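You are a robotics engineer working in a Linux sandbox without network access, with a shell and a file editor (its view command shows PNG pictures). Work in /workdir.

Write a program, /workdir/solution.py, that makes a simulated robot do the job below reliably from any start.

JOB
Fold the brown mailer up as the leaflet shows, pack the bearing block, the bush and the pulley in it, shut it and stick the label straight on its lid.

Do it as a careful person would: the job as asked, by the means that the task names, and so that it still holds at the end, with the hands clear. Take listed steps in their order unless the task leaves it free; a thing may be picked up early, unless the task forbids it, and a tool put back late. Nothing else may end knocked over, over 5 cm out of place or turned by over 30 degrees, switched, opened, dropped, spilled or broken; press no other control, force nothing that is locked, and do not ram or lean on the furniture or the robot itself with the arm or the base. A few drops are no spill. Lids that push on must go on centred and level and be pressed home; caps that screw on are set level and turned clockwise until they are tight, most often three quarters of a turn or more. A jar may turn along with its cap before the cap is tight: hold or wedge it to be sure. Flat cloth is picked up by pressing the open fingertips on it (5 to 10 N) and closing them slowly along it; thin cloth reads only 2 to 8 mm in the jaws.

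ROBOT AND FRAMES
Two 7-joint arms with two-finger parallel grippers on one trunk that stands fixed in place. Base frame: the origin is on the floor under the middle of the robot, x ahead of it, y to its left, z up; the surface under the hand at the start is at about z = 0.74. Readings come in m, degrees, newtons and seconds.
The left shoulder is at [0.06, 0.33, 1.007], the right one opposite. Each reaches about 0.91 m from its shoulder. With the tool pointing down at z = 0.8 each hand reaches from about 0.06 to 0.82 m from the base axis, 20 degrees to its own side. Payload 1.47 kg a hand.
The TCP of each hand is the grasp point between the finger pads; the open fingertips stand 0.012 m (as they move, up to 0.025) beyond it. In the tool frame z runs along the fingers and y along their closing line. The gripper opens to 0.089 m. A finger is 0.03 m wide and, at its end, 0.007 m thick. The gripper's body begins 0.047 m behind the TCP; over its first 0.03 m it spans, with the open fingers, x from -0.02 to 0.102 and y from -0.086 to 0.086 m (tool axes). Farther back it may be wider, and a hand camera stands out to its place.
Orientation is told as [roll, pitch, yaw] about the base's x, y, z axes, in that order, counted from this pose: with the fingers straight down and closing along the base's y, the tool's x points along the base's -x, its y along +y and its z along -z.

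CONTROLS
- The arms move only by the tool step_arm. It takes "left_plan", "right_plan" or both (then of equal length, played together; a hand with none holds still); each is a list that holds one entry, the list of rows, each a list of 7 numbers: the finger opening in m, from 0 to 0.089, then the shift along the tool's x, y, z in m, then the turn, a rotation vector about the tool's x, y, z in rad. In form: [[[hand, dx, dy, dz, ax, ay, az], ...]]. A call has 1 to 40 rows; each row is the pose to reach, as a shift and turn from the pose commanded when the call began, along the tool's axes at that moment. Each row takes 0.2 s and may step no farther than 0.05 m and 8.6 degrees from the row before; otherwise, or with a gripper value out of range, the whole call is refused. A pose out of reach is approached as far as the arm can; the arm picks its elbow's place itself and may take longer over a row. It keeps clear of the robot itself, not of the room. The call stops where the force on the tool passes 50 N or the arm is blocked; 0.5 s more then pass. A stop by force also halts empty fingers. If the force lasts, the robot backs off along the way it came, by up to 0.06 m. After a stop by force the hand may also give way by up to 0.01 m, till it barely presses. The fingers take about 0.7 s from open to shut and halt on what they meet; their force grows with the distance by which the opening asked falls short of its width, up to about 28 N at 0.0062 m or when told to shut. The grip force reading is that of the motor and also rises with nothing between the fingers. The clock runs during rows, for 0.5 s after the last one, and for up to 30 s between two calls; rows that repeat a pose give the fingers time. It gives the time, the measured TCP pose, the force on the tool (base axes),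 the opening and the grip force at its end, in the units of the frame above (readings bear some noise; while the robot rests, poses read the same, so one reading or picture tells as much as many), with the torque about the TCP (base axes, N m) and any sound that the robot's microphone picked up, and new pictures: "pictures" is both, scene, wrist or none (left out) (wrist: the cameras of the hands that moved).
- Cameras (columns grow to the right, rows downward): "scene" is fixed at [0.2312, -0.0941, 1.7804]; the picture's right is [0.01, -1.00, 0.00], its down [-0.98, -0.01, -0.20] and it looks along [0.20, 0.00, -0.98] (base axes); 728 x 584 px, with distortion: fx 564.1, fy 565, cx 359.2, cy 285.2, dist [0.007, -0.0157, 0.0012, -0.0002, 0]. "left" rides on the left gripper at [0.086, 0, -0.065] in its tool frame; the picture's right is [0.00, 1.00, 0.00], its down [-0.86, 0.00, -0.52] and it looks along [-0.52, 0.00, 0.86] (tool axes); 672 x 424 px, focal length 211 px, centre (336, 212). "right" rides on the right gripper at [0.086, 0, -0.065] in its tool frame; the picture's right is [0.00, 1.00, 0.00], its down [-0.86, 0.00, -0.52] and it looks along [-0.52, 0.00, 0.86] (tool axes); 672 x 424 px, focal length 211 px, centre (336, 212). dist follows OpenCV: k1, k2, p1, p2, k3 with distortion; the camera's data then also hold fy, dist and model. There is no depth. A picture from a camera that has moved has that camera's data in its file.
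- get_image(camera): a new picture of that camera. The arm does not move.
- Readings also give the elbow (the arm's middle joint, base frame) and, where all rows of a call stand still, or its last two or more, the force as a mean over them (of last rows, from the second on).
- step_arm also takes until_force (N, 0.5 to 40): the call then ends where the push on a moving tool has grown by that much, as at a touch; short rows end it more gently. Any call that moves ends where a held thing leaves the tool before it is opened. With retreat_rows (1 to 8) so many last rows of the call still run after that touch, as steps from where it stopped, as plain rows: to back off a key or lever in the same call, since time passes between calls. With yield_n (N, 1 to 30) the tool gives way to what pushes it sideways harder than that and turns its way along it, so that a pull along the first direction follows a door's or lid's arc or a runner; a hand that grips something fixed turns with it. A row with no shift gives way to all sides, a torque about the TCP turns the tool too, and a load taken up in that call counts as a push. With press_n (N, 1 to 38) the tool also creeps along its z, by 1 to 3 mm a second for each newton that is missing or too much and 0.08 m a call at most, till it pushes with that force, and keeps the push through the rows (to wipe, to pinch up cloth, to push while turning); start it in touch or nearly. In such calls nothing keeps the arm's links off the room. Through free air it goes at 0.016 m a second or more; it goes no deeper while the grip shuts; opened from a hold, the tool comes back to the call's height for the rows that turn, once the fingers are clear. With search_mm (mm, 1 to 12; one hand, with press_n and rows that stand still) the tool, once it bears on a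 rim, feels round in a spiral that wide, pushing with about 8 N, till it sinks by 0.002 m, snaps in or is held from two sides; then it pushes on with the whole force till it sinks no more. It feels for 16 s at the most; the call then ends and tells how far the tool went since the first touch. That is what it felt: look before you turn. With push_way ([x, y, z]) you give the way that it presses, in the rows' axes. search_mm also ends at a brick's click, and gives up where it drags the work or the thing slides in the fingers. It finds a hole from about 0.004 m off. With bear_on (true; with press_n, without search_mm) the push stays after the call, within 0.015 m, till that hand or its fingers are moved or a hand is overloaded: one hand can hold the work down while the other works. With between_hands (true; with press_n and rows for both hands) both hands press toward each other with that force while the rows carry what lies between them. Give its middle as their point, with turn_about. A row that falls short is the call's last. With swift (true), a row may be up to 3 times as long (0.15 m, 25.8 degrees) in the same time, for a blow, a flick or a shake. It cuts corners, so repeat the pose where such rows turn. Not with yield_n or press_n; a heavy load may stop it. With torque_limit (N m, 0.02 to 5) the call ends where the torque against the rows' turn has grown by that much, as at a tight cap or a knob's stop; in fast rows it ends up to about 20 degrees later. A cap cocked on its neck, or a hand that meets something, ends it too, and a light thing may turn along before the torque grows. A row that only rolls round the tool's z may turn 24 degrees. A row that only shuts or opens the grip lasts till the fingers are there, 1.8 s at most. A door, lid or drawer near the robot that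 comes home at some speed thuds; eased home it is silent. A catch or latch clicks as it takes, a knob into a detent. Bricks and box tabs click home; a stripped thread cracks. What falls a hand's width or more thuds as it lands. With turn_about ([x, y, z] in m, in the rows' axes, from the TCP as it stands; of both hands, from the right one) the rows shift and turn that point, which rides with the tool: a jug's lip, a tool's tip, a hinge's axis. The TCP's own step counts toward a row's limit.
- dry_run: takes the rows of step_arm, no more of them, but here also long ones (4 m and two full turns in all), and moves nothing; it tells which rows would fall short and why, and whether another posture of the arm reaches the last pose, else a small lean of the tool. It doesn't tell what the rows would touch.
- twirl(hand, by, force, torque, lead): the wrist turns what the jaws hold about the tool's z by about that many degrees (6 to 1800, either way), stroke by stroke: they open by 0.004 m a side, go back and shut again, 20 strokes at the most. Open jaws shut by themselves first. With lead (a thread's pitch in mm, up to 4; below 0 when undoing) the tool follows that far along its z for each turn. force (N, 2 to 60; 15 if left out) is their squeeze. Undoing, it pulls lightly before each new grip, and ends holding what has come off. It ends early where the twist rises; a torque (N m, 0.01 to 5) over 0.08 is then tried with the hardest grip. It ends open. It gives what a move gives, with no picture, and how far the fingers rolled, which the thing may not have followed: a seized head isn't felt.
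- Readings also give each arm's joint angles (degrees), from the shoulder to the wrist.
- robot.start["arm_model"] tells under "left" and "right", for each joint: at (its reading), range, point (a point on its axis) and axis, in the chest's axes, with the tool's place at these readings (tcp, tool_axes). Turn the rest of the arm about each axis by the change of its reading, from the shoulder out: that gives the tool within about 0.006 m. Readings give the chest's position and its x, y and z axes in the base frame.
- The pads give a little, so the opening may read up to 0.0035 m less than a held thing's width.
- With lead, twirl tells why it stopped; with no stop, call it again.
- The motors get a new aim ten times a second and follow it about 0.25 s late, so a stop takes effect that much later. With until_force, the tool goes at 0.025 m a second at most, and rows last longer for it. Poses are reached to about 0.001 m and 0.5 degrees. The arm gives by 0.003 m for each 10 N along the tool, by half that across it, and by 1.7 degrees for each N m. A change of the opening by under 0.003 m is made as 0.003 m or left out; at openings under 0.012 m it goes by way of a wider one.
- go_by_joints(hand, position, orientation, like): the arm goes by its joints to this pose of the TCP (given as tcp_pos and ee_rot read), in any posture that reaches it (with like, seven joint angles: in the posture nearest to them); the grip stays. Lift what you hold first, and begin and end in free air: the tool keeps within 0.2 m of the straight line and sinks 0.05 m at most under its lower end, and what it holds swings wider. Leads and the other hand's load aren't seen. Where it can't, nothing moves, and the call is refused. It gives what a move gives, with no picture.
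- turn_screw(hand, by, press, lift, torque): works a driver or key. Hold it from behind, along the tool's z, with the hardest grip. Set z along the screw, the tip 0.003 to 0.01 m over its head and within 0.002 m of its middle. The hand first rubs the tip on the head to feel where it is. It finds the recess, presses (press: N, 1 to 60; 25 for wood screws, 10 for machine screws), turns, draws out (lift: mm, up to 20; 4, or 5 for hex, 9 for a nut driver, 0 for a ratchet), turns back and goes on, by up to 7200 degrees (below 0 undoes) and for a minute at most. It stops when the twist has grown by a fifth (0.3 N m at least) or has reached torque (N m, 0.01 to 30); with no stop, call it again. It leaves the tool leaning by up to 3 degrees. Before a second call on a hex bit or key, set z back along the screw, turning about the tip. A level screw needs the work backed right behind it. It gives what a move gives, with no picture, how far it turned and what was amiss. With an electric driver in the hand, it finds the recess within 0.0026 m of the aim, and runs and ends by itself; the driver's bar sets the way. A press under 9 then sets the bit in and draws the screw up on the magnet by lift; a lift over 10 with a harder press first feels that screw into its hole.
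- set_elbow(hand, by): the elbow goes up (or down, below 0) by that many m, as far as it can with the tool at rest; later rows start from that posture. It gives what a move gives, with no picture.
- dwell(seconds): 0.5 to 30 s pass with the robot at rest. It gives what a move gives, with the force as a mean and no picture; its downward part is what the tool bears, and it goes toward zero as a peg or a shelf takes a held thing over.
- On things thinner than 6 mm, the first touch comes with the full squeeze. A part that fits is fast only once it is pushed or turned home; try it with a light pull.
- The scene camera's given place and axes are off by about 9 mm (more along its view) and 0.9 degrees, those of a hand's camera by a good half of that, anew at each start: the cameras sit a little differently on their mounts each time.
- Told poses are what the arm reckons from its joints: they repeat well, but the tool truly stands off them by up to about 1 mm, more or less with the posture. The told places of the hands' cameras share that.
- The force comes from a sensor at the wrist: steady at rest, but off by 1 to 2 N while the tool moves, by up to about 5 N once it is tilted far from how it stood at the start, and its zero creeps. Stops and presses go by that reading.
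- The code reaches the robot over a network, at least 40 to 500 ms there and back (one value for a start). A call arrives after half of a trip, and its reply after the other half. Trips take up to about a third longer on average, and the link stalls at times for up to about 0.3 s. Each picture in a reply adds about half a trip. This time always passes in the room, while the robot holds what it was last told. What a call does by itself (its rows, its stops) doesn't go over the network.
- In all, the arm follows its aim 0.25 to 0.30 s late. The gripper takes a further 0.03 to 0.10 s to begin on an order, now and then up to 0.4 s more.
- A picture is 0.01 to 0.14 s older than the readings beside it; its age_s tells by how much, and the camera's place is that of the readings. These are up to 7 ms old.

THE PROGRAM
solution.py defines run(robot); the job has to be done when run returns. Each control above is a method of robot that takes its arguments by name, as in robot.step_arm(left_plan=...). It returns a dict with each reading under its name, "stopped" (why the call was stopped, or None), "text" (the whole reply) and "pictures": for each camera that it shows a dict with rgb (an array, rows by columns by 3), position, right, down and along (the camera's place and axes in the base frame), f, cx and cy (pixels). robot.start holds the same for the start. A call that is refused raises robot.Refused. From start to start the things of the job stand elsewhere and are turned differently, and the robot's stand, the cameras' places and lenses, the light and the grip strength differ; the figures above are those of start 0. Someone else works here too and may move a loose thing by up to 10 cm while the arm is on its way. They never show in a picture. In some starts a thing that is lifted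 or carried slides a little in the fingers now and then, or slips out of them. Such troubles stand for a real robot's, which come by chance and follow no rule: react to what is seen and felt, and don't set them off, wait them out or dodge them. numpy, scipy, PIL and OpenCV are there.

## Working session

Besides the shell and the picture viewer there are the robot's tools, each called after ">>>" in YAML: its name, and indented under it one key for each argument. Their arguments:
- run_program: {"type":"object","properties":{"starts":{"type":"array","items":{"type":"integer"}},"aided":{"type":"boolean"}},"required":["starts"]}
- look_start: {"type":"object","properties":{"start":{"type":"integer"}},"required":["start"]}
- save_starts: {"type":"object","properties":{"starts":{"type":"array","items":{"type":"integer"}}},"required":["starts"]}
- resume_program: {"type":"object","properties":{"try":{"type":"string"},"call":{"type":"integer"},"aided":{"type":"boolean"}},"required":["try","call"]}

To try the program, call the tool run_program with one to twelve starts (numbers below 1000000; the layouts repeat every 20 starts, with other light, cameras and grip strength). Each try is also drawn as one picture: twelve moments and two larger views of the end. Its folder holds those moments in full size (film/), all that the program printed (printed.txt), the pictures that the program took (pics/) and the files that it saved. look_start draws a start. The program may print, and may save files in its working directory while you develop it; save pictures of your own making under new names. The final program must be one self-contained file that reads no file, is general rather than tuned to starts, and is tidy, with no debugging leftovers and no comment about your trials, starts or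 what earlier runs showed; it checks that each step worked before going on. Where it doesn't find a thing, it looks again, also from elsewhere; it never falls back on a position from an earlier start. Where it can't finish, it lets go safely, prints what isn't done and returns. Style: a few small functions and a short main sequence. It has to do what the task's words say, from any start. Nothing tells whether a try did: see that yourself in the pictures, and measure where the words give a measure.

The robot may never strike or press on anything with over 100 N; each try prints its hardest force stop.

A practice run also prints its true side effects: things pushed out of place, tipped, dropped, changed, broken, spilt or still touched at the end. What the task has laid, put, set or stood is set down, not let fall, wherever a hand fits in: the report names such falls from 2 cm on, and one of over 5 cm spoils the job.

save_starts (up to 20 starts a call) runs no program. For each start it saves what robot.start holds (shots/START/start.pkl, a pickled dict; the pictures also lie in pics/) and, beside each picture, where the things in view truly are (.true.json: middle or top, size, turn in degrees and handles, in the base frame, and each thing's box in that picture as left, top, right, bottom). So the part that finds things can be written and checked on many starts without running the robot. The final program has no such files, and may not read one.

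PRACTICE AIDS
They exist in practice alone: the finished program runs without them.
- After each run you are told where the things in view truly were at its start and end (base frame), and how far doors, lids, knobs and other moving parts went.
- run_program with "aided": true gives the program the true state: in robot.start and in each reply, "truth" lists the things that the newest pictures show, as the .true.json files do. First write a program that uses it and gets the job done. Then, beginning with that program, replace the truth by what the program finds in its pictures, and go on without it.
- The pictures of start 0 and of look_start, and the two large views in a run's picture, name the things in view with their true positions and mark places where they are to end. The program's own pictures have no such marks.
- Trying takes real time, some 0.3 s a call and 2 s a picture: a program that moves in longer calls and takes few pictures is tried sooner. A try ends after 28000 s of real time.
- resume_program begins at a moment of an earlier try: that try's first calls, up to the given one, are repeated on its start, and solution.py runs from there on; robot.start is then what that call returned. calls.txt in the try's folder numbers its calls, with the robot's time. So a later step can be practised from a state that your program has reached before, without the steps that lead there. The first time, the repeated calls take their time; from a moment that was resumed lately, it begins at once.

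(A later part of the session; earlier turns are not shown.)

```bash
cd /workdir && cat src/c_see.py
```

```text
# ---------------------------------------------------------------- seeing

PLAN = np.mgrid[120:900:2.0, -720:780:2.0].transpose(1, 2, 0)  # the places that a plan of the table shows
MOUNT = vec(4, 4, 4, 0.5, 0.5, 0.5)  # how far a camera may sit from its told place and axes


def sample(image, pixels, outside=0.0):
    return cv2.remap(image.astype('f4'), pixels.astype('f4'), None, cv2.INTER_LINEAR, borderValue=outside)


class View:
    """A picture of a hand's camera, with its colours counted against that of the table."""

    def __init__(self, hand, picture):
        self.hand, self.focal, self.centre = hand, picture['f'], vec(picture['cx'], picture['cy'])
        self.position = 1000 * vec(*picture['position'])
        self.axes = vec(picture['right'], picture['down'], picture['along'])
        rgb = picture['rgb'].astype('f4')
        if hand.white is None:
            table = sample(rgb, self.pixels(np.insert(PLAN[140:290, 135:610], 2, TABLE, -1))).reshape(-1, 3)
            hand.white = np.median(table[table[:, 2] >= np.percentile(table[:, 2], 60)], 0)
        self.light = rgb[..., 2] / hand.white[2]
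        red, green, blue = np.log(cv2.GaussianBlur(rgb / hand.white, (0, 0), 0.8) + 0.03).transpose(2, 0, 1)
        warm, yellow = red - green, green - blue
        self.card = (warm > 0.03) & (warm < 0.35) & (warm + yellow > 0.2) & (yellow < 0.5)
        self.dark = (red < np.log(0.52)) & (green < np.log(0.6)) & ~self.card
        self.bare = (np.abs([warm, yellow, warm + yellow]).max(0) < 0.2) & ~self.dark
        self.colours = {'blue': (warm + yellow < -0.8) & (yellow < -0.3), 'red': warm > 0.7,
                        'brass': (yellow > 0.55) & (warm > 0.05) & (warm < 0.5)}
        self.clear = ~self.hidden()

    def hidden(self):
        """The pixels that the robot's own hands take up."""
        fingers = self.cover([finger for hand in self.hand.rig.hands for finger in hand.solids()[:2]])
        bodies = self.cover(self.hand.rig.other(self.hand).solids()[2:])
        bodies[int(1.75 * self.centre[1]):] = 1
        return (fingers & self.dark | bodies) > 0

    def pixels(self, points):
        local = ((points - self.position) @ self.axes.T - self.hand.mount[:3]) @ rotation(self.hand.mount[3:], 1)
        return self.centre + self.focal * local[..., :2] / np.maximum(local[..., 2:], 20)

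    def cover(self, solids):
        """The pixels that convex solids, given by their corners, take up."""
        mask = np.zeros(self.light.shape, 'u1')
        for corners in self.pixels(np.asarray(solids)):
            cv2.fillConvexPoly(mask, cv2.convexHull(np.rint(8 * corners).astype('i4')), 1, shift=3)
        return mask

    def outline(self, solids):
        """Points on the silhouette of solids, as weights of their corners, and its normals there."""
        corners = self.pixels(solids)
        ahead = (solids - self.position) @ self.axes[2] > 30
        weights, normals = [np.zeros((0, *ahead.shape))], [np.zeros((0, 2))]
        for index, points in enumerate(corners):
            hull = cv2.convexHull(points.astype('f4'), returnPoints=False).ravel()
            for a, b in zip(hull, np.roll(hull, -1)):
                along = points[b] - points[a]
                count = int(min(np.linalg.norm(along) / 5, 40) * ahead[index, [a, b]].all())
                if count:
                    weights.append(np.zeros((count, *ahead.shape)))
                    weights[-1][:, index, [a, b]] = np.linspace((1, 0), (0, 1), 2 * count + 1)[1::2]
                    normals.append(np.tile(vec(along[1], -along[0]) / np.linalg.norm(along), (count, 1)))
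        weights, normals = np.concatenate(weights).reshape(-1, ahead.size), np.concatenate(normals)
        if not len(normals):
            return weights, normals
        beside = (weights @ corners.reshape(-1, 2))[:, None] + normals[:, None] * vec(2, 5)[:, None]
        free = sample(self.cover(solids) | ~self.clear, beside, 1).max(1) < 0.5
        return weights[free], normals[free]

    def edges(self, thing, reach):
        """Match the silhouette of a thing with the edges that lie within so many pixels of it."""
        solids = thing.solids()
        weights, normals = self.outline(solids)
        points = weights @ self.pixels(solids).reshape(-1, 2)
        if not len(points):
            return weights, normals, points
        offsets = np.arange(-reach - 2.5, reach + 2.6, 0.5)
        across = points[:, None] + normals[:, None] * offsets[:, None]
        light, inside, outside = (sample(image, across) for image in thing.contrast(self))
        rise = cv2.GaussianBlur(light[:, 6:-4] - light[:, 4:-6], (5, 1), 1)
        rows, best = np.arange(len(rise)), np.argmax(rise * inside[:, :-10] * outside[:, 10:], 1)
        before, peak, after = (rise[rows, np.clip(best + step, 0, rise.shape[1] - 1)] for step in (-1, 0, 1))
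        found = (peak > 0.06) & (peak > np.maximum(before, after)) & (inside[rows, best] * outside[rows, best + 10] > 0.5)
        offset = offsets[best + 5] + 0.25 * (after - before) / np.maximum(2 * peak - before - after, 1e-6)
        return weights[found], normals[found], (points + normals * offset[:, None])[found]


def look(*hands):
    return [View(hand, hand.rig.robot.get_image(camera=hand.name)['pictures'][hand.name]) for hand in hands]


def fit_edges(thing, views, spread, hands=()):
    """Move a thing, and the cameras of these hands, till its silhouette lies on the pictures' edges.

    The spread tells how far each number of its pose may be off. Gives the share of each view's silhouette that fits.
    """
    states = [thing.pose] + [hand.mount for hand in hands]
    expected, spread = np.concatenate([thing.pose] + [0 * MOUNT] * len(hands)), np.concatenate([spread] + [MOUNT] * len(hands))
    free = spread > 0

    def misses(change):
        values = expected.copy()
        values[free] += change * spread[free]
        for state, part in zip(states, np.split(values, np.cumsum([len(state) for state in states]))):
            state[:] = part
        solids = thing.solids()
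        return [((weights @ view.pixels(solids).reshape(-1, 2) - targets) * normals).sum(1)
                for view, (weights, normals, targets) in zip(views, matches)]

    change = (np.concatenate(states) - expected)[free] / spread[free]
    for reach in (8, 6, 4, 2.5):
        matches = [view.edges(thing, reach) for view in views]
        change = least_squares(lambda c: np.concatenate([*misses(c), c]), change, loss='cauchy', f_scale=reach / 4, max_nfev=12).x
    return [(abs(miss) < 1).sum() / max(len(view.outline(thing.solids())[0]), 25) for view, miss in zip(views, misses(change))]


def plan_of(views, z, pick):
    """How many of the views show something at each place of the plan, as a share, at height z."""
    shown, seen = 0, 1e-3
    for view in views:
        pixels = view.pixels(np.insert(PLAN, 2, TABLE + z, -1))
        shown, seen = shown + sample(pick(view) & view.clear, pixels), seen + sample(view.clear, pixels)
    return shown / seen


def find_edge(views):
    """How far ahead the table begins."""
    table = plan_of(views, 0, lambda view: view.bare | view.card)[:200, 260:460]
    return PLAN[np.argmax(np.cumsum(0.4 - table.mean(1))), 0, 0]


def find_part(views, name, z=8.0):
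    """The frame of a part with y along its length, or None."""
    plan = plan_of(views, z, lambda view: view.colours[PARTS[name][0]]) > 0.4
    ground = plan_of(views, z, lambda view: view.bare | view.card)
    found = []
    for contour in cv2.findContours(plan.astype('u1'), cv2.RETR_EXTERNAL, cv2.CHAIN_APPROX_NONE)[0]:
        column, row = contour[:, 0].T
        middle, (width, length), angle = cv2.minAreaRect(PLAN[row, column].astype('f4'))
        around = ground[max(row.min() - 8, 0):row.max() + 8, max(column.min() - 8, 0):column.max() + 8]
        if 12 < min(width, length) and 24 < max(width, length) < 100 and around.mean() > 0.35:
            found.append((width * length, Frame(*middle, 90 + wrap(angle + 90 * (width > length) - 90, 180))))
    return max(found, key=lambda item: item[0])[1] if found else None


# ---------------------------------------------------------------- the mailer and the label

EAR = [(95, 57.5), (145, 57.5), (145, 99), (121, 113.5), (95, 113.5)]
PANELS = {  # what each hangs on, where its crease lies, and its corners where x > 0
    'base': (None, (0, 54), [(98.3, -54), (98.3, 54)]),
    'front wall': ('base', (0, -54), [(95, -54), (95, -117)]),
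    'back wall': ('base', (0, 54), [(95, 54), (95, 117)]),
    'lid': ('back wall', (0, 117), [(87, 117), (87, 221.5)]),
    'tuck': ('lid', (0, 221.5), [(82, 221.5), (82, 259), (76, 273), (62, 279)]),
    'front ear': ('front wall', (95, 0), [(x, -y) for x, y in EAR]),
    'back ear': ('back wall', (95, 0), EAR),
    'outer wall': ('base', (98.3, 0), [(98.3, -55), (161.4, -55), (161.4, 55), (98.3, 55)]),
    'ridge': ('outer wall', (161.4, 0), [(161.4, -55), (168.3, -55), (168.3, 55), (161.4, 55)]),
    'inner wall': ('ridge', (168.3, 0), [(168.3, -51), (229.5, -48), (229.5, 48), (168.3, 51)]),
    'wing': ('lid', (87, 0), [(87, 120), (105, 125), (120, 138), (133, 155), (140, 172), (140, 197), (87, 215)]),
}
FLAPS = [(name, side) for name, panel in PANELS.items() for side in ((1, -1) if panel[1][0] else (0,))]
BASE, FRONT, BACK, LID, TUCK = FLAPS[:5]


def slab(name, side):
    """The corners of a panel of the flat blank, counted from the middle of the card's thickness."""
    corners = vec(*PANELS[name][2])
    corners = corners * (-side, 1) if side else np.r_[corners, corners * (-1, 1)]
    return vec(*[(x, y, z) for x, y in np.resize(corners, (8, 2)) for z in (-1.5, 1.5)])


class Mailer(Frame):
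    """Its pose goes on with the angle of each flap; a flap is a panel's name and the side of the hand beside it."""
    slabs = [slab(*flap) for flap in FLAPS]

    def __init__(self, x, y, yaw):
        super().__init__(x, y, yaw, *[0] * len(FLAPS))
        self.loose = set()  # the flaps that are bent but not locked

    def __getitem__(self, flap):
        return self.pose[3 + FLAPS.index(flap)]

    def solids(self):
        placed = {(None, 0): (rotation((0, 0, 1), self.yaw), self.point(0, 0, 1.5))}
        for (name, side), angle in zip(FLAPS, self.pose[3:]):
            parent, (x, y), _ = PANELS[name]
            axes, origin = placed.get((parent, side)) or placed[parent, 0]
            crease = vec(-side * x, y, 0)
            fold = rotation((np.sign(y), side, 0), angle)
            placed[name, side] = axes @ fold, origin + axes @ (crease - fold @ crease)
        return vec(*[corners @ placed[flap][0].T + placed[flap][1] for flap, corners in zip(FLAPS, self.slabs)])

    def contrast(self, view):
        """What rises from inside the silhouette to outside, what shows inside and what outside."""
        return view.light, view.card | view.dark, view.bare

    def search(self, views, indices, choices):
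        """Take the values for these numbers of the pose at which it best covers the card in the views."""
        gains = [np.where(view.card, 1, np.where(view.dark, -0.1, -1)).astype('f4') * view.clear for view in views]
        expected = self.pose[indices]

        def gain(values):
            self.pose[indices] = values
            solids = self.solids()
            covers = [view.cover(solids) for view in views]
            covered = sum(cv2.mean(image, cover)[0] * cv2.countNonZero(cover) for image, cover in zip(gains, covers))
            return covered - 2 * np.abs(values - expected).sum()

        gain(max(choices, key=gain))

    def seek(self, views, span, turn):
        """Search so far round its present place, and then in ever finer steps."""
        for step in (48, 24, 12, 6, 3):
            shifts, turns = (step * np.arange(-count, count + 1) for count in (span // step, 4 * turn // step))
            self.search(views, [0, 1, 2], [self.pose[:3] + (x, y, a / 4) for x in shifts for y in shifts for a in turns])
            span, turn = step, step / 4

    def scan(self, views, flap):
        """Search for the angle of a flap. With a bent back crease, the blank may rock over onto its lid."""
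        angles = range(0, 125, 4)
        if flap == BACK:
            self.search(views, [3, 3 + FLAPS.index(BACK)], [vec(0, a) for a in angles] + [vec(-a, a) for a in angles[2:12]])
        else:
            self.search(views, [3 + FLAPS.index(flap)], [vec(a) for a in angles])

    def locate(self, views, worked=()):
        """Find it anew, with the angles of the flaps just worked on. Tells how far it has moved."""
        before = self.pose[:3].copy()
        for flap in worked:
            self.scan(views, flap)
        self.seek(views, 144, 36)
        for flap in worked:
            self.scan(views, flap)
        if max(fit_edges(self, views, vec(10, 10, 4, *[6 * (flap in self.loose) for flap in FLAPS]))) < 0.25:
            raise Trouble('the mailer is not clearly seen')
        return np.linalg.norm((self.pose[:3] - before) * (1, 1, 2))

    def bent(self, flaps, angle):
        """Note the angle at which flaps should now stand."""
        self.loose.update(flaps)
        self.pose[[3 + FLAPS.index(flap) for flap in flaps]] = angle

    def locked(self, flaps):
        self.bent(flaps, 90)
        self.loose.difference_update(flaps)


class Label(Frame):
    """The label lying level at a height, with y toward its foot."""

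    def __init__(self, x, y, yaw, z):
        super().__init__(x, y, yaw)
        self.z = z

    def solids(self):
        return vec([self.point(x, y, self.z) for x in (-45, 45) for y in (-33, 33)])

    def contrast(self, view):
        return -view.light, view.bare, view.card | view.dark


def find_label(views, edge):
    """The label on its feeder, known by the feeder's dark top behind it, or None."""
    dark = (plan_of(views, 75, lambda view: view.dark) * (PLAN[..., 0] > edge + 20))[:, :380].astype('f4')
    found = []
    for yaw in range(40, 141, 4):
        x, y = turned(np.mgrid[-150:151:2, -150:151:2].transpose(1, 2, 0), -yaw).transpose(2, 0, 1)
        label, top = (abs(x) < 45) & (abs(y) < 33), (abs(x) < 60) & (abs(y + 54) < 54)
        around = (abs(x) < 75) & (abs(y + 40) < 85) & ~top & ~label
        pattern = sum(weight * area / area.sum() for weight, area in ((1, top & ~label), (-0.6, label), (-0.6, around)))
        _, likeness, _, (column, row) = cv2.minMaxLoc(cv2.matchTemplate(dark, pattern.astype('f4'), cv2.TM_CCORR))
        found.append((likeness, *PLAN[row + 75, column + 75], yaw))
    likeness, *pose = max(found)
    label = Label(*pose, 75.5)
    return label if likeness > 0.5 and max(fit_edges(label, views, vec(9, 9, 5))) > 0.3 else None
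```

```bash
cd /workdir && cat src/d_place.py src/f_pack.py
```

```text
# ---------------------------------------------------------------- trying a step till it has worked

def above(x, y):
    """A frame square to the robot, as near to this place as both hands easily come."""
    return Frame(np.clip(x, 400, 550), np.clip(y, -100, 150), 90)


def hover(hand, box, turn=OUTWARD, z=170):
    return above(*box.origin).stance(hand, 200, -20, z, turn, opening=89)


def stand_back(rig, box, turn=OUTWARD):
    """Take both hands off the mailer, the one that bears least first, to where they see it."""
    for hand in sorted(rig.hands, key=lambda hand: hand.force()[2]):
        if hand.stance[2] < TABLE + 100:
            hand.back_off()
    rig.together({hand: np.r_[hover(hand, box, turn)[:6], hand.stance[6]] for hand in rig.hands},
                 {hand: hover(hand, box, turn) for hand in rig.hands})
    for hand in rig.hands:
        if hand.astray():
            hand.jump(hand.stance)
        hand.tare()


def inspect(rig, box, worked=()):
    """Stand back and find the mailer, from a second place if need be."""
    try:
        stand_back(rig, box)
        box.locate(look(*rig.hands), worked)
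    except Trouble:
        stand_back(rig, box, AHEAD)
        box.locate(look(*rig.hands), worked)


def insist(rig, box, what, work, flaps, done, tries=5):
    """Do some work on these flaps and look at the outcome, until it is done."""
    for _ in range(tries):
        try:
            work()
        except Trouble as trouble:
            print(f'{what}: {trouble}')
        inspect(rig, box, flaps)
        if done():
            return
    raise Trouble(f'could not {what}')


def confirm(box, *hands, worked=()):
    """Make sure that the mailer still lies where it was seen."""
    if box.locate(look(*hands), worked) > 7:
        raise Trouble('the mailer has moved')


# ---------------------------------------------------------------- finding the things

HUB = (0.0, 37.0)  # middle of the smallest circle round the blank


def survey(rig):
    """Find the blank, and true the hands' cameras on it."""
    views = [View(hand, rig.reply['pictures'][hand.name]) for hand in rig.hands]
    box = Mailer(500, 0, 0)
    box.seek(views, 200, 180)
    for height in (210, 260, 190):
        middle = above(*box.point(*HUB)[:2])
        for turn in (AHEAD, OUTWARD):
            rig.together({hand: middle.stance(hand, 150, 0, height, turn, opening=89) for hand in rig.hands})
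            views += look(*rig.hands)
        box.seek(views[-4:], 200, 180)
        if min(fit_edges(box, views, np.r_[20, 20, 5, box.pose[3:]], rig.hands)) > 0.6:
            return box, views
        views = []
    raise Trouble('could not find the mailer')


def scout(hand, what, find):
    """Look for a thing from several places over the hand's side of the table."""
    for x, y, turn in ((450, 330, AHEAD), (560, 250, AHEAD), (420, 430, INWARD), (480, 330, OUTWARD), (450, 220, INWARD)):
        hand.go(hand.shifted(z=TABLE + 260 - hand.stance[2]), Frame(x, 0, 90).stance(hand, y, 0, 260, turn, opening=89), rest=2)
        found = find(look(hand))
        if found:
            return found
    raise Trouble(f'could not find the {what}')


# ---------------------------------------------------------------- bringing the blank into place

def course(box, goal, pivot):
    """Small steps that take the blank to the pivot, turn it there and take it on to the goal."""
    turn = wrap(goal.yaw - box.yaw)
    marks = [np.r_[box.point(*HUB)[:2], 0]] + [np.r_[pivot, 0], np.r_[pivot, turn]] * int(abs(turn) > 15)
    marks.append(np.r_[goal.point(*HUB)[:2], turn])
    steps = [marks[0]]
    for start, end in zip(marks, marks[1:]):
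        steps += list(np.linspace(start, end, int(np.linalg.norm((end - start) * (1, 1, 3)) / 9) + 2)[1:])
    return [Mailer(*(step[:2] - turned(HUB, box.yaw + step[2])), box.yaw + step[2]) for step in steps]


def drag(rig, box, place):
    """Press a hand on the middle of the blank and draw it toward a place."""
    def stance(xy, z, force=0):
        return hand.pushing(Frame(*xy, 90).stance(hand, 0, 0, z, AHEAD, opening=40), force)

    hub = box.point(*HUB)[:2]
    hand, other = sorted(rig.hands, key=lambda hand: hand.side * hub[1])
    other.go(hover(other, Frame(*min(hub, place, key=lambda xy: other.side * xy[1]), 90), z=200))
    hand.go(stance(hub, 130), stance(hub, 14), rest=1)
    confirm(box, other)
    hand.go((stance(hub, 3, 10), 5), (stance(place, 3, 10), 12), rest=1)
    box.pose[:2] += 0.8 * (place - hub)


def slide(rig, box, steps, pivot, edge):
    """Take the blank along its course as far as one grip allows.

    The closed hands stand in opposite corners between an ear and a side flap, lower where these hang over the table's edge.
    """
    way = np.copysign(1, steps[-1].yaw - box.yaw)
    flip = 180 * (abs(wrap(box.yaw - 90 - 20 * way)) > 90)

    def corners(step, gap=0.0, z=0.5):
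        frame = Frame(*step.origin, step.yaw + flip)
        stances = {hand: frame.stance(hand, 154 + gap, hand.side * way * (72 + gap), z, AHEAD, (-12, 0)) for hand in rig.hands}
        return {hand: stance - vec(0, 0, np.interp(edge - stance[0], (30, 80), (0, 3)), 0, 0, 0, 0) for hand, stance in stances.items()}

    def at_ease(step):
        leans = [np.hypot(*stance[4:6]) for stance in corners(step).values()]
        return max(leans) < 17 and way * wrap(step.yaw + flip - 90) < 118

    steps = list(takewhile(at_ease, steps))
    if len(steps) < 2:
        return drag(rig, box, pivot)
    rig.together(corners(box, 12, 130), corners(box, 12, 14))
    confirm(box, *rig.hands)
    rig.together((corners(box, 12), 4), (corners(box), 4), *[corners(step) for step in steps + steps[-1:] * 3], corners(steps[-1], 4, 3))
    box.pose[:3] = steps[-1].pose[:3]


def make_room(rig, parts, steps, views):
    """Set aside the parts that lie in the way of the blank or of the hands round it."""
    taken = [step.solids()[..., :2].reshape(-1, 2) for step in steps]
    taken.append([steps[-1].point(270, y)[:2] for y in (-170, 140)])
    hull = cv2.convexHull(np.concatenate(taken).astype('f4'))
    bare = cv2.erode((plan_of(views, 0, lambda view: view.bare) > 0.5).astype('u1'), np.ones((55, 55)))
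    spots = [spot for spot in PLAN[::5, ::5][bare[::5, ::5] > 0] if spot[0] < 640 and spot[1] > steps[-1].origin[1]
             and cv2.pointPolygonTest(hull, tuple(spot), True) < -70]
    for name, part in parts.items():
        if cv2.pointPolygonTest(hull, tuple(part.origin), True) > -55:
            free = [spot for spot in spots if all(np.linalg.norm(spot - other.origin) > 105 for other in parts.values())]
            if not free:
                raise Trouble(f'there is no room for the {name}')
            spot = Frame(*min(free, key=lambda spot: np.linalg.norm(spot - part.origin)), 90)
            set_aside(rig.left, parts, name, spot)


def prepare(rig):
    """Find everything and bring the blank before the robot, lid toward it, with room to work."""
    box, views = survey(rig)
    edge = find_edge(views[-2:])
    label = find_label(views, edge) or scout(rig.right, 'label', lambda views: find_label(views, edge))
    parts = {name: find_part(views, name) or scout(rig.left, name, lambda views: find_part(views, name)) for name in PARTS}
    feeder_side = max(label.point(x, y)[1] for x in (-60, 60) for y in (33, -110))
    goal = Frame(np.clip(470, edge + 125, edge + 245), max(feeder_side + 320, -10), 90)
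    pivot = vec(np.clip(420, edge + 70, edge + 205), max(feeder_side + 270, 0))
    make_room(rig, parts, course(box, goal, pivot), views)
    insist(rig, box, 'slide the blank into place', lambda: slide(rig, box, course(box, goal, pivot), pivot, edge), [],
           lambda: np.abs(goal.local(box.origin)).max() < 15 and abs(wrap(box.yaw - goal.yaw)) < 4, tries=8)
    return box, parts, label, edge


# ---------------------------------------------------------------- handling the parts

PARTS = {  # colour, width in the jaws, where along it they grip, their place in the mailer and their lean there
    'bearing block': ('blue', 38, -9, (50, -6), (-9, -5)),
    'bush': ('brass', 31, 0, (0, 23), (0, -18)),
    'pulley': ('red', 49, 0, (-45, -9), (9, -3)),
}
GRIP_HEIGHT = 4.5


def grip_frame(parts, name):
    """The frame to grip a part in: across the block, and for a round part clear of its neighbours."""
    part = parts[name]
    if name == 'bearing block':
        return part

    def room(frame):
        return min(75, *[np.linalg.norm(frame.point(x, 0)[:2] - other.origin)
                         for x in (-45, 45) for other in parts.values() if other is not part])

    return max((Frame(*part.origin, yaw) for yaw in (90, 60, 120, 30, 150, 0)), key=room)


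def holds(hand, name):
    return abs(hand.opening() - PARTS[name][1]) < 4


def pick(hand, parts, name):
    """Find a part where it now lies, grip it and lift it clear of the others."""
    _, width, along, _, lean = PARTS[name]

    def stance(z, opening=width + 30):
        return grip_frame(parts, name).stance(hand, 0, along, z, AHEAD, (0, lean[1]), opening)

    for _ in range(7):
        hand.go(hand.shifted(z=max(0, TABLE + 120 - hand.stance[2])), stance(120, 89), rest=2)
        expected = parts[name]
        parts[name] = find_part(look(hand), name) or scout(hand, name, lambda views: find_part(views, name))
        if np.linalg.norm(parts[name].origin - expected.origin) > 20:
            continue
        hand.go(stance(60), stance(26), rest=1)
        if hand.go(stance(GRIP_HEIGHT), step=6, until_force=5):
            continue
        hand.go(hand.shifted(opening=width - 9))
        if holds(hand, name):
            hand.go(hand.shifted(z=30), step=15, rest=1)
        if holds(hand, name):
            return
        hand.go(hand.shifted(opening=width + 30))
    raise Trouble(f'could not pick up the {name}')


def set_down(hand, name, stance):
    """Lower the part until it touches and let go; stance(z, opening) is the way down."""
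    width = PARTS[name][1]
    hand.go(stance(GRIP_HEIGHT + 14, width - 9), step=20, rest=1)
    if not holds(hand, name):
        raise Trouble(f'the {name} slipped out')
    hand.go(stance(GRIP_HEIGHT - 2, width - 9), step=4, until_force=3)
    hand.go(hand.shifted(opening=width + 7))
    hand.go(stance(60, width + 7), stance(100, width + 7))


def set_aside(hand, parts, name, spot):
    _, _, along, _, lean = PARTS[name]

    def stance(z, opening):
        return spot.stance(hand, 0, along, z, AHEAD, (0, lean[1]), opening)

    for _ in range(4):
        pick(hand, parts, name)
        try:
            hand.go(stance(30, hand.stance[6]), step=30)
            set_down(hand, name, stance)
            parts[name] = spot
            return
        except Trouble as trouble:
            print(f'set the {name} aside: {trouble}')
            parts[name] = Frame(*(parts[name].origin + spot.origin) / 2, 90)
    raise Trouble(f'could not set the {name} aside')


def in_mailer(box, part):
    return part is not None and (np.abs(box.local(part.origin)) < (85, 50)).all()


def pack_part(rig, box, parts, name):
    hand = rig.left
    _, width, along, (x, y), lean = PARTS[name]

    def stance(z, opening):
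        return box.stance(hand, x + lean[0] * z / 114, y - max(z - 75, 0), z + 3, AHEAD, lean, opening)

    def work():
        hand.go(hover(hand, box, AHEAD, 140))
        pick(hand, parts, name)
        hand.go(*[box.stance(hand, 175, y - 25, z, AHEAD, (0, lean[1]), width - 9) for z in (35, 85)], stance(80, width - 9), step=30, rest=1)
        confirm(box, rig.right)
        set_down(hand, name, stance)

    def packed():
        rig.left.go(box.stance(hand, 60, -30, 170, OUTWARD, opening=89), rest=2)
        parts[name] = find_part(look(*rig.hands), name, 14) or parts[name]
        return in_mailer(box, parts[name])

    insist(rig, box, f'pack the {name}', work, [], packed)
```

```bash
cd /workdir && cat src/g_lid.py src/h_label.py src/i_main.py dev/hook.py mk2.sh mk3.sh dev/x5.py mont.py
```

```text
# ---------------------------------------------------------------- shutting the lid

def hold_top(hand, box):
    """Hold the mailer down by the top of a side wall, clear of the lid and its wings."""
    def stance(z, force=0):
        return hand.pushing(box.padded(hand, 96.5, z, 24, 40, -1), force)

    hand.go(box.stance(hand, 200, 0, 150, AHEAD, (20, 0), 24), box.stance(hand, 150, 0, 110, AHEAD, (40, 0), 24), stance(76), rest=1)
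    hand.go(stance(66), stance(65.5, 20), step=5, rest=2)
    confirm(box, hand.rig.other(hand))


def bend_tuck(hand, box):
    """Take the tuck between the fingers from the side and turn it forward about its crease."""
    def stance(angle, x=62, opening=5):
        cos, sin = heading(angle)
        return box.centred(hand, x, 52 - 33 * sin, 169 + 33 * cos, INWARD + angle, (90, 0), opening)

    hand.go(hover(hand, box, INWARD, 220), stance(0, 150, 36), stance(0, 62, 36), stance(0), rest=2)
    hand.go(*[stance(angle) for angle in np.linspace(0, 120, 16)[1:]], rest=2)
    hand.go(*[stance(angle) for angle in np.linspace(120, 63, 5)[1:]], stance(63, 62, 24), stance(63, 170, 24))


def bend_wing(hand, box):
    """Push the wing round from behind and pinch it flat against the lid."""
    def stance(angle, out=0.0, behind=0.0):
        cos, sin = heading(angle)
        pad = 52.5 - 40 * sin + 1.5 * cos + np.interp(angle, (0, 40, 80, 100, 150, 180), (13, 8, 7, 0, 0, 2))
        opening = np.interp(angle, (100, 150, 180), (56, 27, 0))
        return box.centred(hand, 93 + 40 * cos + 1.5 * sin + out, pad + opening / 2 + behind, 108 + out / 2, INWARD, (60, 0), opening)

    hand.go(hover(hand, box, INWARD, 200), stance(0, 60, 12), stance(0, 0, 12), rest=1)
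    hand.go(*[stance(angle) for angle in np.linspace(0, 180, 21)], step=12, rest=2)
    hand.go(*[stance(angle) for angle in (150, 130, 110, 90, 75)], stance(75, 70), step=25)


def on_lid(lid, along, under):
    """Where (y, z) a point of the lid is, counted from its crease, when it is shut by this angle."""
    cos, sin = heading(lid)
    return vec(54 - along * sin - under * cos, 64.5 + along * cos - under * sin)


def close_lid(hand, box):
    """Bring the lid down with one finger, pinch the tuck in behind the front wall with the other and press it home."""
    def behind(lid, lean, opening, up=0.0):
        y, z = on_lid(lid, 76.5, -1.5 - up) + opening / 2 * heading(lean) * (-1, 1)
        return box.centred(hand, 0, y, z, OUTWARD, (0, lean), opening)

    def pinch(lid, tuck):
        cos, sin = heading(tuck)
        gap = on_lid(lid, 104.5 + 30 * cos + 1.5 * sin, 30 * sin - 1.5 * cos) - on_lid(lid, 76.5, -1.5)
        return behind(lid, np.degrees(np.arctan2(gap[1], -gap[0])), np.linalg.norm(gap))

    start = behind(np.clip(box[LID] - 5, 0, 45), 20, 89, 8)
    hand.go(hover(hand, box, OUTWARD, 245), start + vec(0, 0, 90, 0, 0, 0, 0), start, rest=1)
    for ways in ([behind(lid, 20, 89) for lid in np.linspace(np.clip(box[LID] - 5, 0, 45), 50, 6)],
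                 [behind(50, 20, 60)] + [pinch(50, tuck) for tuck in (60, 75, 90, 102, 112)],
                 [pinch(56, 112), pinch(62, 111), pinch(67, 107)],
                 [behind(68, 10, 50), behind(75, 20, 45, 1), behind(82, 20, 45, 2)],
                 [behind(90, 20, 45, 2), behind(93, 20, 45, 2)]):
        hand.go(*ways, step=10, rest=2)
    hand.go(behind(90, 20, 45, 60), step=20)


def shut(rig, box):
    def bend(hand, flap, work, angle, least):
        def step():
            hold_top(rig.other(hand), box)
            box.bent([flap], angle)
            work(hand, box)

        insist(rig, box, f'bend the {flap[0]}', step, [flap], lambda: box[flap] >= least)

    def close():
        hold_top(rig.right, box)
        close_lid(rig.left, box)
        box.bent([LID, TUCK], 90)

    bend(rig.right, TUCK, bend_tuck, 60, 40)
    for hand in (rig.right, rig.left):
        bend(hand, ('wing', hand.side), bend_wing, 93, 78)
    insist(rig, box, 'shut the lid', close, [LID, TUCK], lambda: box[LID] > 85 and box[TUCK] > 80)
    box.locked(list(box.loose))


# ---------------------------------------------------------------- the label

LID_TOP = 65.5
LABEL_PLACE = 18.5  # along the mailer
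PINCH = (25.0, 27.5)  # where the fingertips take the label: toward the hand's side, and toward its foot
LABEL_LEAN = 55.0


def label_hand(rig, label):
    """The hand whose wrist is most at ease at its end of the label."""
    def strain(hand):
        return abs(np.linalg.norm(label.point(-hand.side * 246, 28, 247) - np.r_[hand.shoulder, 1007]) - 480)

    return min(rig.hands, key=strain)


def take_label(rig, label, edge):
    """Pinch the label by the corner that stands out over the feeder, and peel it off."""
    def stance(x, z, opening=0, y=PINCH[1]):
        return label.centred(hand, x, y, z, AHEAD, (LABEL_LEAN, 0), opening)

    rig.right.go(label.stance(rig.right, 0, 10, 190, AHEAD, opening=89), rest=2)
    label = find_label(look(rig.right), edge) or scout(rig.right, 'label', lambda views: find_label(views, edge))
    hand = label_hand(rig, label)
    if hand is rig.left:
        rig.right.go(label.stance(rig.right, 200, 0, 200, OUTWARD, opening=89))
    hand.go(stance(70, 190, 30), stance(70, 82, 30), (stance(PINCH[0], 75, 30), 12), rest=2)
    hand.go(stance(PINCH[0], 75, 12), stance(PINCH[0], 82, 6), step=3, rest=1)
    hand.go(stance(PINCH[0], 82))
    hand.go((stance(PINCH[0], 90), 3), (stance(PINCH[0], 110, 0, 35), 5), (stance(PINCH[0], 170, 0, 35), 15))
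    return hand


def lay_label(hand, box):
    """Land the label's far edge on the lid, pin it with the other hand and lay the rest down."""
    other = hand.rig.other(hand)
    middle = -hand.side * LABEL_PLACE

    def arc(angle, out=0.0, opening=0):
        x, z = vec(middle - 45, LID_TOP) + 68 * heading(angle)
        return box.centred(hand, x + out, PINCH[1], z + out / 5, AHEAD, (LABEL_LEAN, 0), opening)

    def pin(z):
        return box.stance(other, 33 - middle, 0, z, AHEAD, (10, 0))

    other.go(box.stance(other, 150, -20, 170, AHEAD, opening=89))
    hand.go(arc(55) + vec(0, 0, 50, 0, 0, 0, 0), step=20, rest=1)
    hand.go(arc(55), step=10, rest=2)
    look(other)
    hand.go(arc(40), arc(28), arc(18), step=4, rest=1)
    other.go(pin(130), pin(LID_TOP + 12), rest=1)
    other.go(pin(LID_TOP - 6), step=3, until_force=6)
    other.go(other.shifted(z=-2), step=2)
    hand.go(arc(8), step=4, rest=1)
    hand.go(arc(9, 0, 10), rest=1)
    hand.go(arc(9, 20, 10), arc(9, 40, 10), step=4)
    hand.go(box.stance(hand, 150, 0, 140, AHEAD, (LABEL_LEAN, 0), 10), hover(hand, box))
    other.back_off()


def press_label(hand, box):
    """Press the label on all over."""
    for x in (33, 16, 0, -16, -33):
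        for y in (-16, 16):
            def stance(z):
                return box.stance(hand, x - hand.side * LABEL_PLACE, y, z, AHEAD)

            hand.go(stance(LID_TOP + 12), rest=1)
            hand.go(stance(LID_TOP - 6), step=3, until_force=6)
            hand.go(stance(LID_TOP + 12))


def stick_label(rig, box, label, edge):
    hand = take_label(rig, label, edge)
    lay_label(hand, box)
    rig.right.go(hover(rig.right, box))
    press_label(rig.left, box)
    inspect(rig, box)


# ---------------------------------------------------------------- the job

def run(robot):
    rig = Rig(robot)
    box, parts, label, edge = prepare(rig)
    fold(rig, box)
    for name in PARTS:
        pack_part(rig, box, parts, name)
    shut(rig, box)
    stick_label(rig, box, label, edge)


# ================================================================ development hooks
import sys, pickle, traceback
np.set_printoptions(precision=1, suppress=True, linewidth=200)
TRUTH, LOG, DEV = {}, open('log.txt', 'w'), {'n': 0, 'box': None, 'help': True}
def log(*a): print(*a, file=LOG, flush=True)
def say(*a): print(*a); log(*a)
def note(o):
    for t in o.get('truth') or []: TRUTH[t['name']] = dict(t, stamp=o.get('time', DEV['rig'].reply['time']), n=DEV['n'])
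def true_frame():
    m = TRUTH['brown mailer']; y = [m['yaw']]
    for n, t in TRUTH.items():
        if n.endswith(('front wall', 'back wall', 'outer wall')) and t['n'] == m['n']:
            y.append(m['yaw'] + wrap(np.degrees(np.arctan2(t['axis'][1], t['axis'][0])) - m['yaw'], 90))
    return Frame(*(1000 * vec(*m['centre'][:2])), float(np.mean(y[1:] or y)))
def true_name(flap):
    return 'brown mailer ' + {0: '', 1: 'left ', -1: 'right '}[flap[1]] + {'ridge': 'wall top', 'tuck': 'tuck flap', 'wing': 'lid wing'}.get(flap[0], flap[0])
def short(flap): return ''.join(w[0] for w in flap[0].split()) + {0: '', 1: 'R', -1: 'L'}[flap[1]]
def true_angles(recent=2):
    return {f: TRUTH[true_name(f)]['now'] for f in FLAPS if true_name(f) in TRUTH and 'now' in TRUTH[true_name(f)] and TRUTH[true_name(f)]['n'] >= DEV['n'] - recent}
def where():
    names = [f.name for f in traceback.extract_stack()][::-1]
    return '<'.join([n for n in names if n not in ('where', 'go', 'play', 'together', 'call', '<lambda>', '<listcomp>', 'work', 'step', 'locate_', 'insist', 'insist_', 'wrapped')][:2])
class Spy:
    def __init__(self, robot): self.robot, self.start, self.Refused = robot, robot.start, robot.Refused
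    def __getattr__(self, name):
        def call(**kw):
            o = getattr(self.robot, name)(**kw); DEV['n'] += 1; note(o)
            if name == 'get_image': DEV.setdefault('pics', []).append(DEV['n'])
            return o
        return call
_play = Rig.play
def play(self, plans, **kw):
    try: return _play(self, plans, **kw)
    finally:
        o = self.reply; box = DEV['box']
        extra = [e for e in o['text'].split('chest axes')[1].split('\n')[1:] if e.strip() and not e.startswith(('pictures', 'truth', 'stops so far')) and 'joints allow' not in e and 'as much as was asked' not in e]
        for h in plans:
            m = h.measured(); F = h.force(); s = vec(-h.side, 1); b = box or Frame(0, 0, 0); q = o[h.name + '_joint angles']
            log('%d t=%.0f %s %s tip %s %.1f err %s F %s %.1f op %.1f q3 %.0f q7 %.0f' % (DEV['n'], o['time'], where(), h.name[0], (b.local(m[:2]) * s), m[2] - TABLE, np.r_[turned((m - h.stance)[:2], -b.yaw) * s, (m - h.stance)[2]], turned(F[:2], -b.yaw) * s, F[2], h.opening(), q[2], q[6]), ' | '.join(extra)[:200])
Rig.play = play
def dump(views, tag, **more):
    rig = DEV['rig']
    pickle.dump(dict(views=[dict(hand=v.hand.name, pic=v.raw, stances=v.stances, openings=v.openings) for v in views], truth=dict(TRUTH), n=DEV['n'], tag=tag,
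                     mounts=[h.mount.copy() for h in rig.hands], whites=[h.white for h in rig.hands], **more), open('v%03d.pkl' % DEV['n'], 'wb'))
_init = View.__init__
def init(self, hand, picture):
    _init(self, hand, picture)
    self.raw = dict({k: v for k, v in picture.items() if k != 'rgb'}, png=cv2.imencode('.png', picture['rgb'])[1].tobytes())
    self.stances = [h.stance.copy() for h in hand.rig.hands]; self.openings = [h.opening() for h in hand.rig.hands]
View.__init__ = init
_fit = fit_edges
def fit_edges(thing, views, spread, hands=()):
    DEV['share'] = r = _fit(thing, views, spread, hands)
    if hands:
        dump(views, 'survey', pose=thing.pose.copy()); DEV['box'] = thing
        if TRUTH: t = true_frame(); say('survey err', thing.origin - t.origin, '%.1f' % wrap(thing.yaw - t.yaw), np.round(r, 2).tolist(), *[h.mount for h in hands])
    return r
_locate = Mailer.locate
def locate_(self, views, worked=()):
    dump(views, where(), pose=self.pose.copy(), loose=set(self.loose), worked=list(worked))
    before = self.solids()[0]; fail = None
    try: moved = _locate(self, views, worked)
    except Trouble as e: fail = e
    line = '%d t=%.0f LOOK %s %s' % (DEV['n'], DEV['rig'].reply['time'], where(), np.round(DEV['share'], 2).tolist())
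    if not TRUTH:
        log(line, self.pose)
        if fail: raise fail
        return moved
    t = true_frame(); A = true_angles(); err = np.r_[t.local(self.origin), wrap(self.yaw - t.yaw)]
    bad = fail or TRUTH['brown mailer']['tilt'] < 5 and np.abs(err[:2]).max() > 2.5 or abs(err[2]) > 1.3 or any(abs(self[f] - A[f]) > 10 for f in worked if f in A)
    (say if bad else log)(line, 'BAD' if bad else '', 'at', t.pose, 'tilt', TRUTH['brown mailer']['tilt'], 'err', err, ' '.join('%s=%.0f/%.0f' % (short(f), self[f], A.get(f, -99)) for f in FLAPS if f in self.loose or abs(A.get(f, self[f]) - self[f]) > 3))
    if bad and DEV['help']:
        self.pose[:3] = t.pose
        for f in A:
            if f in self.loose: self.pose[3 + FLAPS.index(f)] = A[f]
        return np.linalg.norm(self.solids()[0] - before, axis=1).max()
    if fail: raise fail
    return moved
Mailer.locate = locate_
_find_part = find_part
def find_part(views, name, z=8.0):
    f = _find_part(views, name, z); dump(views, 'part', name=name, z=z)
    if name in TRUTH:
        t = TRUTH[name]; c = 1000 * vec(*t['centre'])
        log('%d PART %s %s true %s tilt %s' % (DEV['n'], where(), name, c, t['tilt']), 'inbox', DEV['box'].local(c[:2]), 'err', None if f is None else np.r_[f.origin - c[:2], wrap(f.yaw - t['yaw'] - 90, 180)])
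    return f
_find_label = find_label
def find_label(views, edge):
    f = _find_label(views, edge); dump(views, 'label', edge=edge)
    if 'label' in TRUTH:
        t = TRUTH['label']; c = 1000 * vec(*t['centre'])
        log('%d LABEL edge %.0f true %s' % (DEV['n'], edge, c), np.round(DEV['share'], 2).tolist(), 'err', None if f is None else np.r_[f.origin - c[:2], wrap(f.yaw - t['yaw'], 180)])
    return f
_insist = insist
RESUME = None
DEV['k'] = 0
def insist(rig, box, what, *rest, **kw):
    DEV['k'] += 1
    if RESUME and DEV['k'] < RESUME['k']: return
    if RESUME and DEV['k'] == RESUME['k']:
        box.pose[:] = RESUME['pose']; box.loose = set(RESUME['loose']); DEV['n'] = RESUME['n']; rig.clicks = RESUME['clicks']
        for h, (mount, white, stance, zero) in zip(rig.hands, RESUME['hands']): h.mount, h.white, h.stance, h.zero = mount, white, stance, zero
    DEV.setdefault('steps', []).append('%s@%d' % (what.split()[-2][:3] + what.split()[-1][:4], DEV['n']))
    log('=====', what, DEV['n'])
    if 'things' in DEV:
        parts, label, edge = DEV['things']
        pickle.dump(dict(k=DEV['k'], n=DEV['n'], pose=box.pose, loose=box.loose, clicks=rig.clicks, hands=[(h.mount, h.white, h.stance, h.zero) for h in rig.hands],
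                         parts={n: p.pose for n, p in parts.items()}, label=label.pose, edge=edge, truth=dict(TRUTH)), open('s%03d.pkl' % DEV['n'], 'wb'))
    return _insist(rig, box, what, *rest, **kw)
_prepare = prepare
def prepare(rig):
    if RESUME:
        DEV['k'] = 1; DEV['box'] = Mailer(0, 0, 0)
        r = DEV['box'], {n: Frame(*p) for n, p in RESUME['parts'].items()}, Label(*RESUME['label'], 75.5), RESUME['edge']
        if rig.reply.get('truth') is not None or AIDED: TRUTH.update(RESUME['truth'])
    else: r = _prepare(rig)
    DEV['things'] = r[1:]
    return r
_Rig = Rig.__init__
def rig_init(self, robot):
    DEV['rig'] = self; _Rig(self, robot); note(robot.start)
Rig.__init__ = rig_init
def peek(tag, cams=('scene', 'left', 'right')):
    for c in cams: DEV['rig'].robot.get_image(camera=c)
    A = true_angles(len(cams) - 1)
    say('   %d %s' % (DEV['n'], tag), ' '.join('%s=%.1f' % (short(f), a) for f, a in A.items() if abs(a) > 6), 'box', true_frame().pose, 'clicks', DEV['rig'].clicks)
_run = run
def report():
    say('steps', ' '.join(DEV.get('steps', [])), 'end@%d' % DEV['n'])
    if TRUTH and 'label' in TRUTH:
        b = true_frame(); t = TRUTH['label']
        say('label', b.local(1000 * vec(*t['centre'][:2])), 'yaw %.0f' % wrap(t['yaw'] - b.yaw, 180), t['foot_top_z'])
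def run(robot):
    try: _run(Spy(robot))
    except Exception: say(''.join(traceback.format_exc().splitlines(True)[-5:]))
    report()
#!/bin/bash
cd /workdir; cat src/*.py dev/hook.py "$@" > solution.py; python3 -m py_compile solution.py && echo ok; date +%T
#!/bin/bash
# usage: mk3.sh runs/NNN_startS/sNNN.pkl [extra files]
cd /workdir; f=$1; shift
python3 -c "import base64,sys; print('import base64; AIDED = True; RESUME = pickle.loads(base64.b64decode(%r))' % base64.b64encode(open(sys.argv[1],'rb').read()))" $f > /tmp/res.py
./mk2.sh /tmp/res.py "$@"
def seat_side(hand, box):
    def st(inner, outer, z, force=0, y=18, lean=32):
        return hand.pushing(box.stance(hand, (inner + outer) / 2, y, z, AHEAD, (0, -lean), outer - inner), force)
    def work(*ways):
        hand.go(*[st(*way) for way in ways], step=6, rest=2)
        m = hand.measured()
        peek('%s tip %s %.1f F %s' % (ways[-1], box.local(m[:2]), m[2] - TABLE, hand.force()), ('scene', 'right'))
    hand.rig.clicks = 0
    work((64, 101, 30, 0, 12), (70, 101, 19), (78, 101, 18))
    for y, lean, z, f in ((18, 32, 11, 10), (18, 32, 9, 25), (26, 32, 9, 10), (26, 32, 9, 25), (34, 32, 8, 25), (10, 32, 9, 25)):
        work((70, 103, 17, 0, y, lean), (66, 105, z, f, y, lean))
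        hand.go(st(66, 105, 17, 0, y, lean), step=6)
    raise KeyboardInterrupt
def run(robot):
    try: _run(Spy(robot))
    except KeyboardInterrupt: pass
import sys,glob
from PIL import Image
# usage: mont.py cols scale files...
cols=int(sys.argv[1]); sc=float(sys.argv[2]); ims=[]
for f in sys.argv[3:]:
    box=None
    if ':' in f: f,b=f.split(':'); box=tuple(map(int,b.split(',')))
    for ff in sorted(glob.glob(f)):
        im=Image.open(ff).convert('RGB')
        if box: im=im.crop(box)
        ims.append(im.resize((int(im.width*sc),int(im.height*sc)),Image.LANCZOS))
w=max(i.width for i in ims); h=max(i.height for i in ims)
W=Image.new('RGB',(w*cols,h*((len(ims)+cols-1)//cols)))
for i,im in enumerate(ims): W.paste(im,((i%cols)*w,(i//cols)*h))
W.save('/workdir/pics/a.png'); print(W.size,len(ims))
```

```bash
cd /workdir && ls runs | tail -12 && cat runs/085_start0/printed.txt && ls runs/085_start0 runs/085_start0/pics runs/085_start0/film && cat runs/085_start0/log.txt | cut -c1-200
```

```text
080_start4
080_start5
081_start4
082_start4
082_start5
083_start4
084_start15
084_start19
084_start5
084_start8
085_start0
086_start0
   155 drawn feR=77.0 feL=89.4 beR=74.3 beL=89.4 owL=88.9 rL=8.8 iwL=122.0 box [467.  -13.   85.4] clicks 0
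   159 (78, 101, 18) bw=88.0 feR=77.0 feL=90.1 beR=74.5 beL=90.1 owL=90.4 rL=24.0 iwL=134.7 box [466. -12.  86.] clicks 0
   163 (66, 105, 9, 25) fw=91.4 bw=88.0 feR=77.2 feL=89.5 beR=74.6 owL=89.6 rL=72.0 iwL=82.5 box [466. -12.  86.] clicks 0
   167 (92, 98.5, 15) bw=88.0 feR=77.3 feL=89.9 beR=74.8 owL=90.4 rL=58.8 iwL=120.7 box [466. -12.  86.] clicks 0
   171 (92, 98.5, 9, 24) bw=87.9 feR=77.4 feL=89.5 beR=74.9 owL=90.0 rL=69.1 iwL=110.9 box [466. -12.  86.] clicks 0
   175 (89.5, 101, 8, 24) fw=91.3 feR=77.5 feL=89.5 beR=75.0 owL=89.9 rL=69.8 iwL=110.2 box [466. -12.  86.] clicks 0
runs/085_start0:
calls.txt
film
film.png
log.txt
pics
printed.txt
s130.pkl
solution.py
v135.pkl

runs/085_start0/film:
00_0s.png
01_30s.png
02_49s.png
03_75s.png
04_100s.png
05_128s.png
06_155s.png
07_196s.png
08_246s.png
09_319s.png
10_327s.png
11_336s.png

runs/085_start0/pics:
161_right.json
161_right.png
166_left.json
166_left.png
188_scene.json
188_scene.png
189_left.json
189_left.png
190_right.json
190_right.png
192_scene.json
192_scene.png
193_left.json
193_left.png
194_right.json
194_right.png
196_scene.json
196_scene.png
197_left.json
197_left.png
198_right.json
198_right.png
200_scene.json
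200_scene.png
201_left.json
201_left.png
202_right.json
202_right.png
204_scene.json
204_scene.png
205_left.json
205_left.png
206_right.json
206_right.png
208_scene.json
208_scene.png
209_left.json
209_left.png
210_right.json
210_right.png
===== lock a side wall 130
131 t=250 hold<close_side r tip [35.5 -0.2] 15.6 err [ 0.5 -0.2 -0.7] F [-0.3 -0.3] -0.9 op 19.7 q3 38 q7 48 
132 t=251 hold<close_side r tip [35.8 -0. ] 5.2 err [ 0.8 -0.   0.4] F [0.4 1.1] 2.8 op 19.7 q3 36 q7 49 
133 t=253 bear<hold r tip [40.9 -0.2] 1.2 err [-0.5 -8.4 14.9] F [ 6.8 -0.3] 30.3 op 22.1 q3 36 q7 49 
134 t=255 bear<hold r tip [41.  -0.2] 1.2 err [-4.9 -8.2 16.2] F [ 0.1 -1.6] 28.3 op 22.1 q3 36 q7 48 
135 t=255 LOOK confirm<hold [0.88]  at [468.  -15.   84.9] tilt 0 err [0.2 0.1 0.2] fw=68/67 bw=63/62 l=0/3 feR=73/75 feL=75/75 beR=72/74 beL=76/74
136 t=258 lift_flap<close_side l tip [240.8   0. ] 120.3 err [0.8 0.  0.3] F [-0.1 -0.1] 0.0 op 24.0 q3 3 q7 9 
137 t=260 lever<lift_flap l tip [225.5   0.3] 13.1 err [0.  0.3 0.4] F [ 0.3 -0.6] -0.7 op 24.0 q3 3 q7 -8 
138 t=262 lever<lift_flap l tip [218.9   0.6] 3.0 err [0.4 0.6 0.4] F [-0.1  0.6] 0.6 op 24.5 q3 4 q7 -8 
139 t=263 bear<lever l tip [215.9   0.4] 3.1 err [ 1.8 -0.2  0.9] F [3.  0.1] 2.2 op 24.7 q3 4 q7 -7 
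140 t=265 bear<lever l tip [215.4   0.4] 3.0 err [ 4.2 -0.   0.2] F [6.1 0.8] 1.3 op 25.2 q3 4 q7 -7 
141 t=266 bear<lever l tip [215.2   0.3] 2.9 err [ 5.1 -0.7  0.5] F [7.7 0.4] 2.8 op 25.7 q3 4 q7 -6 
142 t=268 lever<lift_flap l tip [188.3   0.7] 54.7 err [ 3.6 -1.7  3. ] F [ 5.7 -0.8] 6.3 op 25.2 q3 4 q7 0 
143 t=269 lever<lift_flap l tip [209.9   0.3] 64.6 err [-0.1  0.3 -0.1] F [-0.3  0.4] 0.7 op 24.0 q3 3 q7 -4 
144 t=269 lift_flap<close_side l tip [248.8   0.6] 62.6 err [ 0.4  0.6 -0.1] F [0.3 0.4] 0.4 op 24.0 q3 1 q7 -9 
145 t=271 roll_side<close_side l tip [219.6   0.2] 12.4 err [0.5 0.2 0.2] F [-0.3  0.5] 0.6 op 35.5 q3 4 q7 -26 
146 t=277 roll_side<close_side l tip [47.8  0.2] 111.7 err [0.1 0.2 0.4] F [0.3 0.8] 1.6 op 35.5 q3 12 q7 5 
147 t=283 roll_side<close_side l tip [81.1  0.7] 37.6 err [-0.1  0.7  0.6] F [-0.9 -0.2] 1.8 op 42.7 q3 4 q7 29 
149 t=285 back_off<draw_walls r tip [55.3  0.5] 99.6 err [ 0.5  0.5 -0.4] F [0.2 0.8] 0.5 op 19.7 q3 47 q7 36 
150 t=289 draw_walls<close_side r tip [102.4   0.3] 72.2 err [-0.6  0.3  0.2] F [0.3 0.1] 1.2 op 65.5 q3 48 q7 134 
151 t=292 draw_walls<close_side r tip [103.2   0.9] 54.2 err [-1.3 -1.3  3.2] F [0.1 0.3] 7.1 op 67.2 q3 46 q7 136 
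152 t=319 draw_walls<close_side r tip [100.9   0.6] 43.4 err [-0.3 -4.2  8.4] F [4.  0.4] 17.7 op 13.9 q3 45 q7 137 
   155 drawn feR=77.0 feL=89.4 beR=74.3 beL=89.4 owL=88.9 rL=8.8 iwL=122.0 box [467.  -13.   85.4] clicks 0
156 t=323 seat_side<close_side l tip [89.9 17.4] 28.6 err [ 0.4 -0.6  2.6] F [ 1.8 -0.8] 4.8 op 24.7 q3 7 q7 19 
   159 (78, 101, 18) bw=88.0 feR=77.0 feL=90.1 beR=74.5 beL=90.1 owL=90.4 rL=24.0 iwL=134.7 box [466. -12.  86.] clicks 0
160 t=327 seat_side<close_side l tip [86.4 14.9] 18.0 err [ -3.  -10.6  17.1] F [3.4 0.1] 31.7 op 39.6 q3 7 q7 19 
   163 (66, 105, 9, 25) fw=91.4 bw=88.0 feR=77.2 feL=89.5 beR=74.6 owL=89.6 rL=72.0 iwL=82.5 box [466. -12.  86.] clicks 0
164 t=330 seat_side<close_side l tip [96.8 19.3] 23.6 err [1.5 1.3 0.6] F [3.5 2.2] 2.3 op 9.1 q3 6 q7 19 
   167 (92, 98.5, 15) bw=88.0 feR=77.3 feL=89.9 beR=74.8 owL=90.4 rL=58.8 iwL=120.7 box [466. -12.  86.] clicks 0
168 t=333 seat_side<close_side l tip [97.1 17.5] 19.1 err [-1.8 -7.7 17.5] F [4.9 2.9] 34.7 op 9.6 q3 6 q7 19 
   171 (92, 98.5, 9, 24) bw=87.9 feR=77.4 feL=89.5 beR=74.9 owL=90.0 rL=69.1 iwL=110.9 box [466. -12.  86.] clicks 0
172 t=335 seat_side<close_side l tip [96.8 16.6] 17.5 err [-2.1 -8.5 16.6] F [3.8 4.1] 31.8 op 10.8 q3 7 q7 18 
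   175 (89.5, 101, 8, 24) fw=91.3 feR=77.5 feL=89.5 beR=75.0 owL=89.9 rL=69.8 iwL=110.2 box [466. -12.  86.] clicks 0
```

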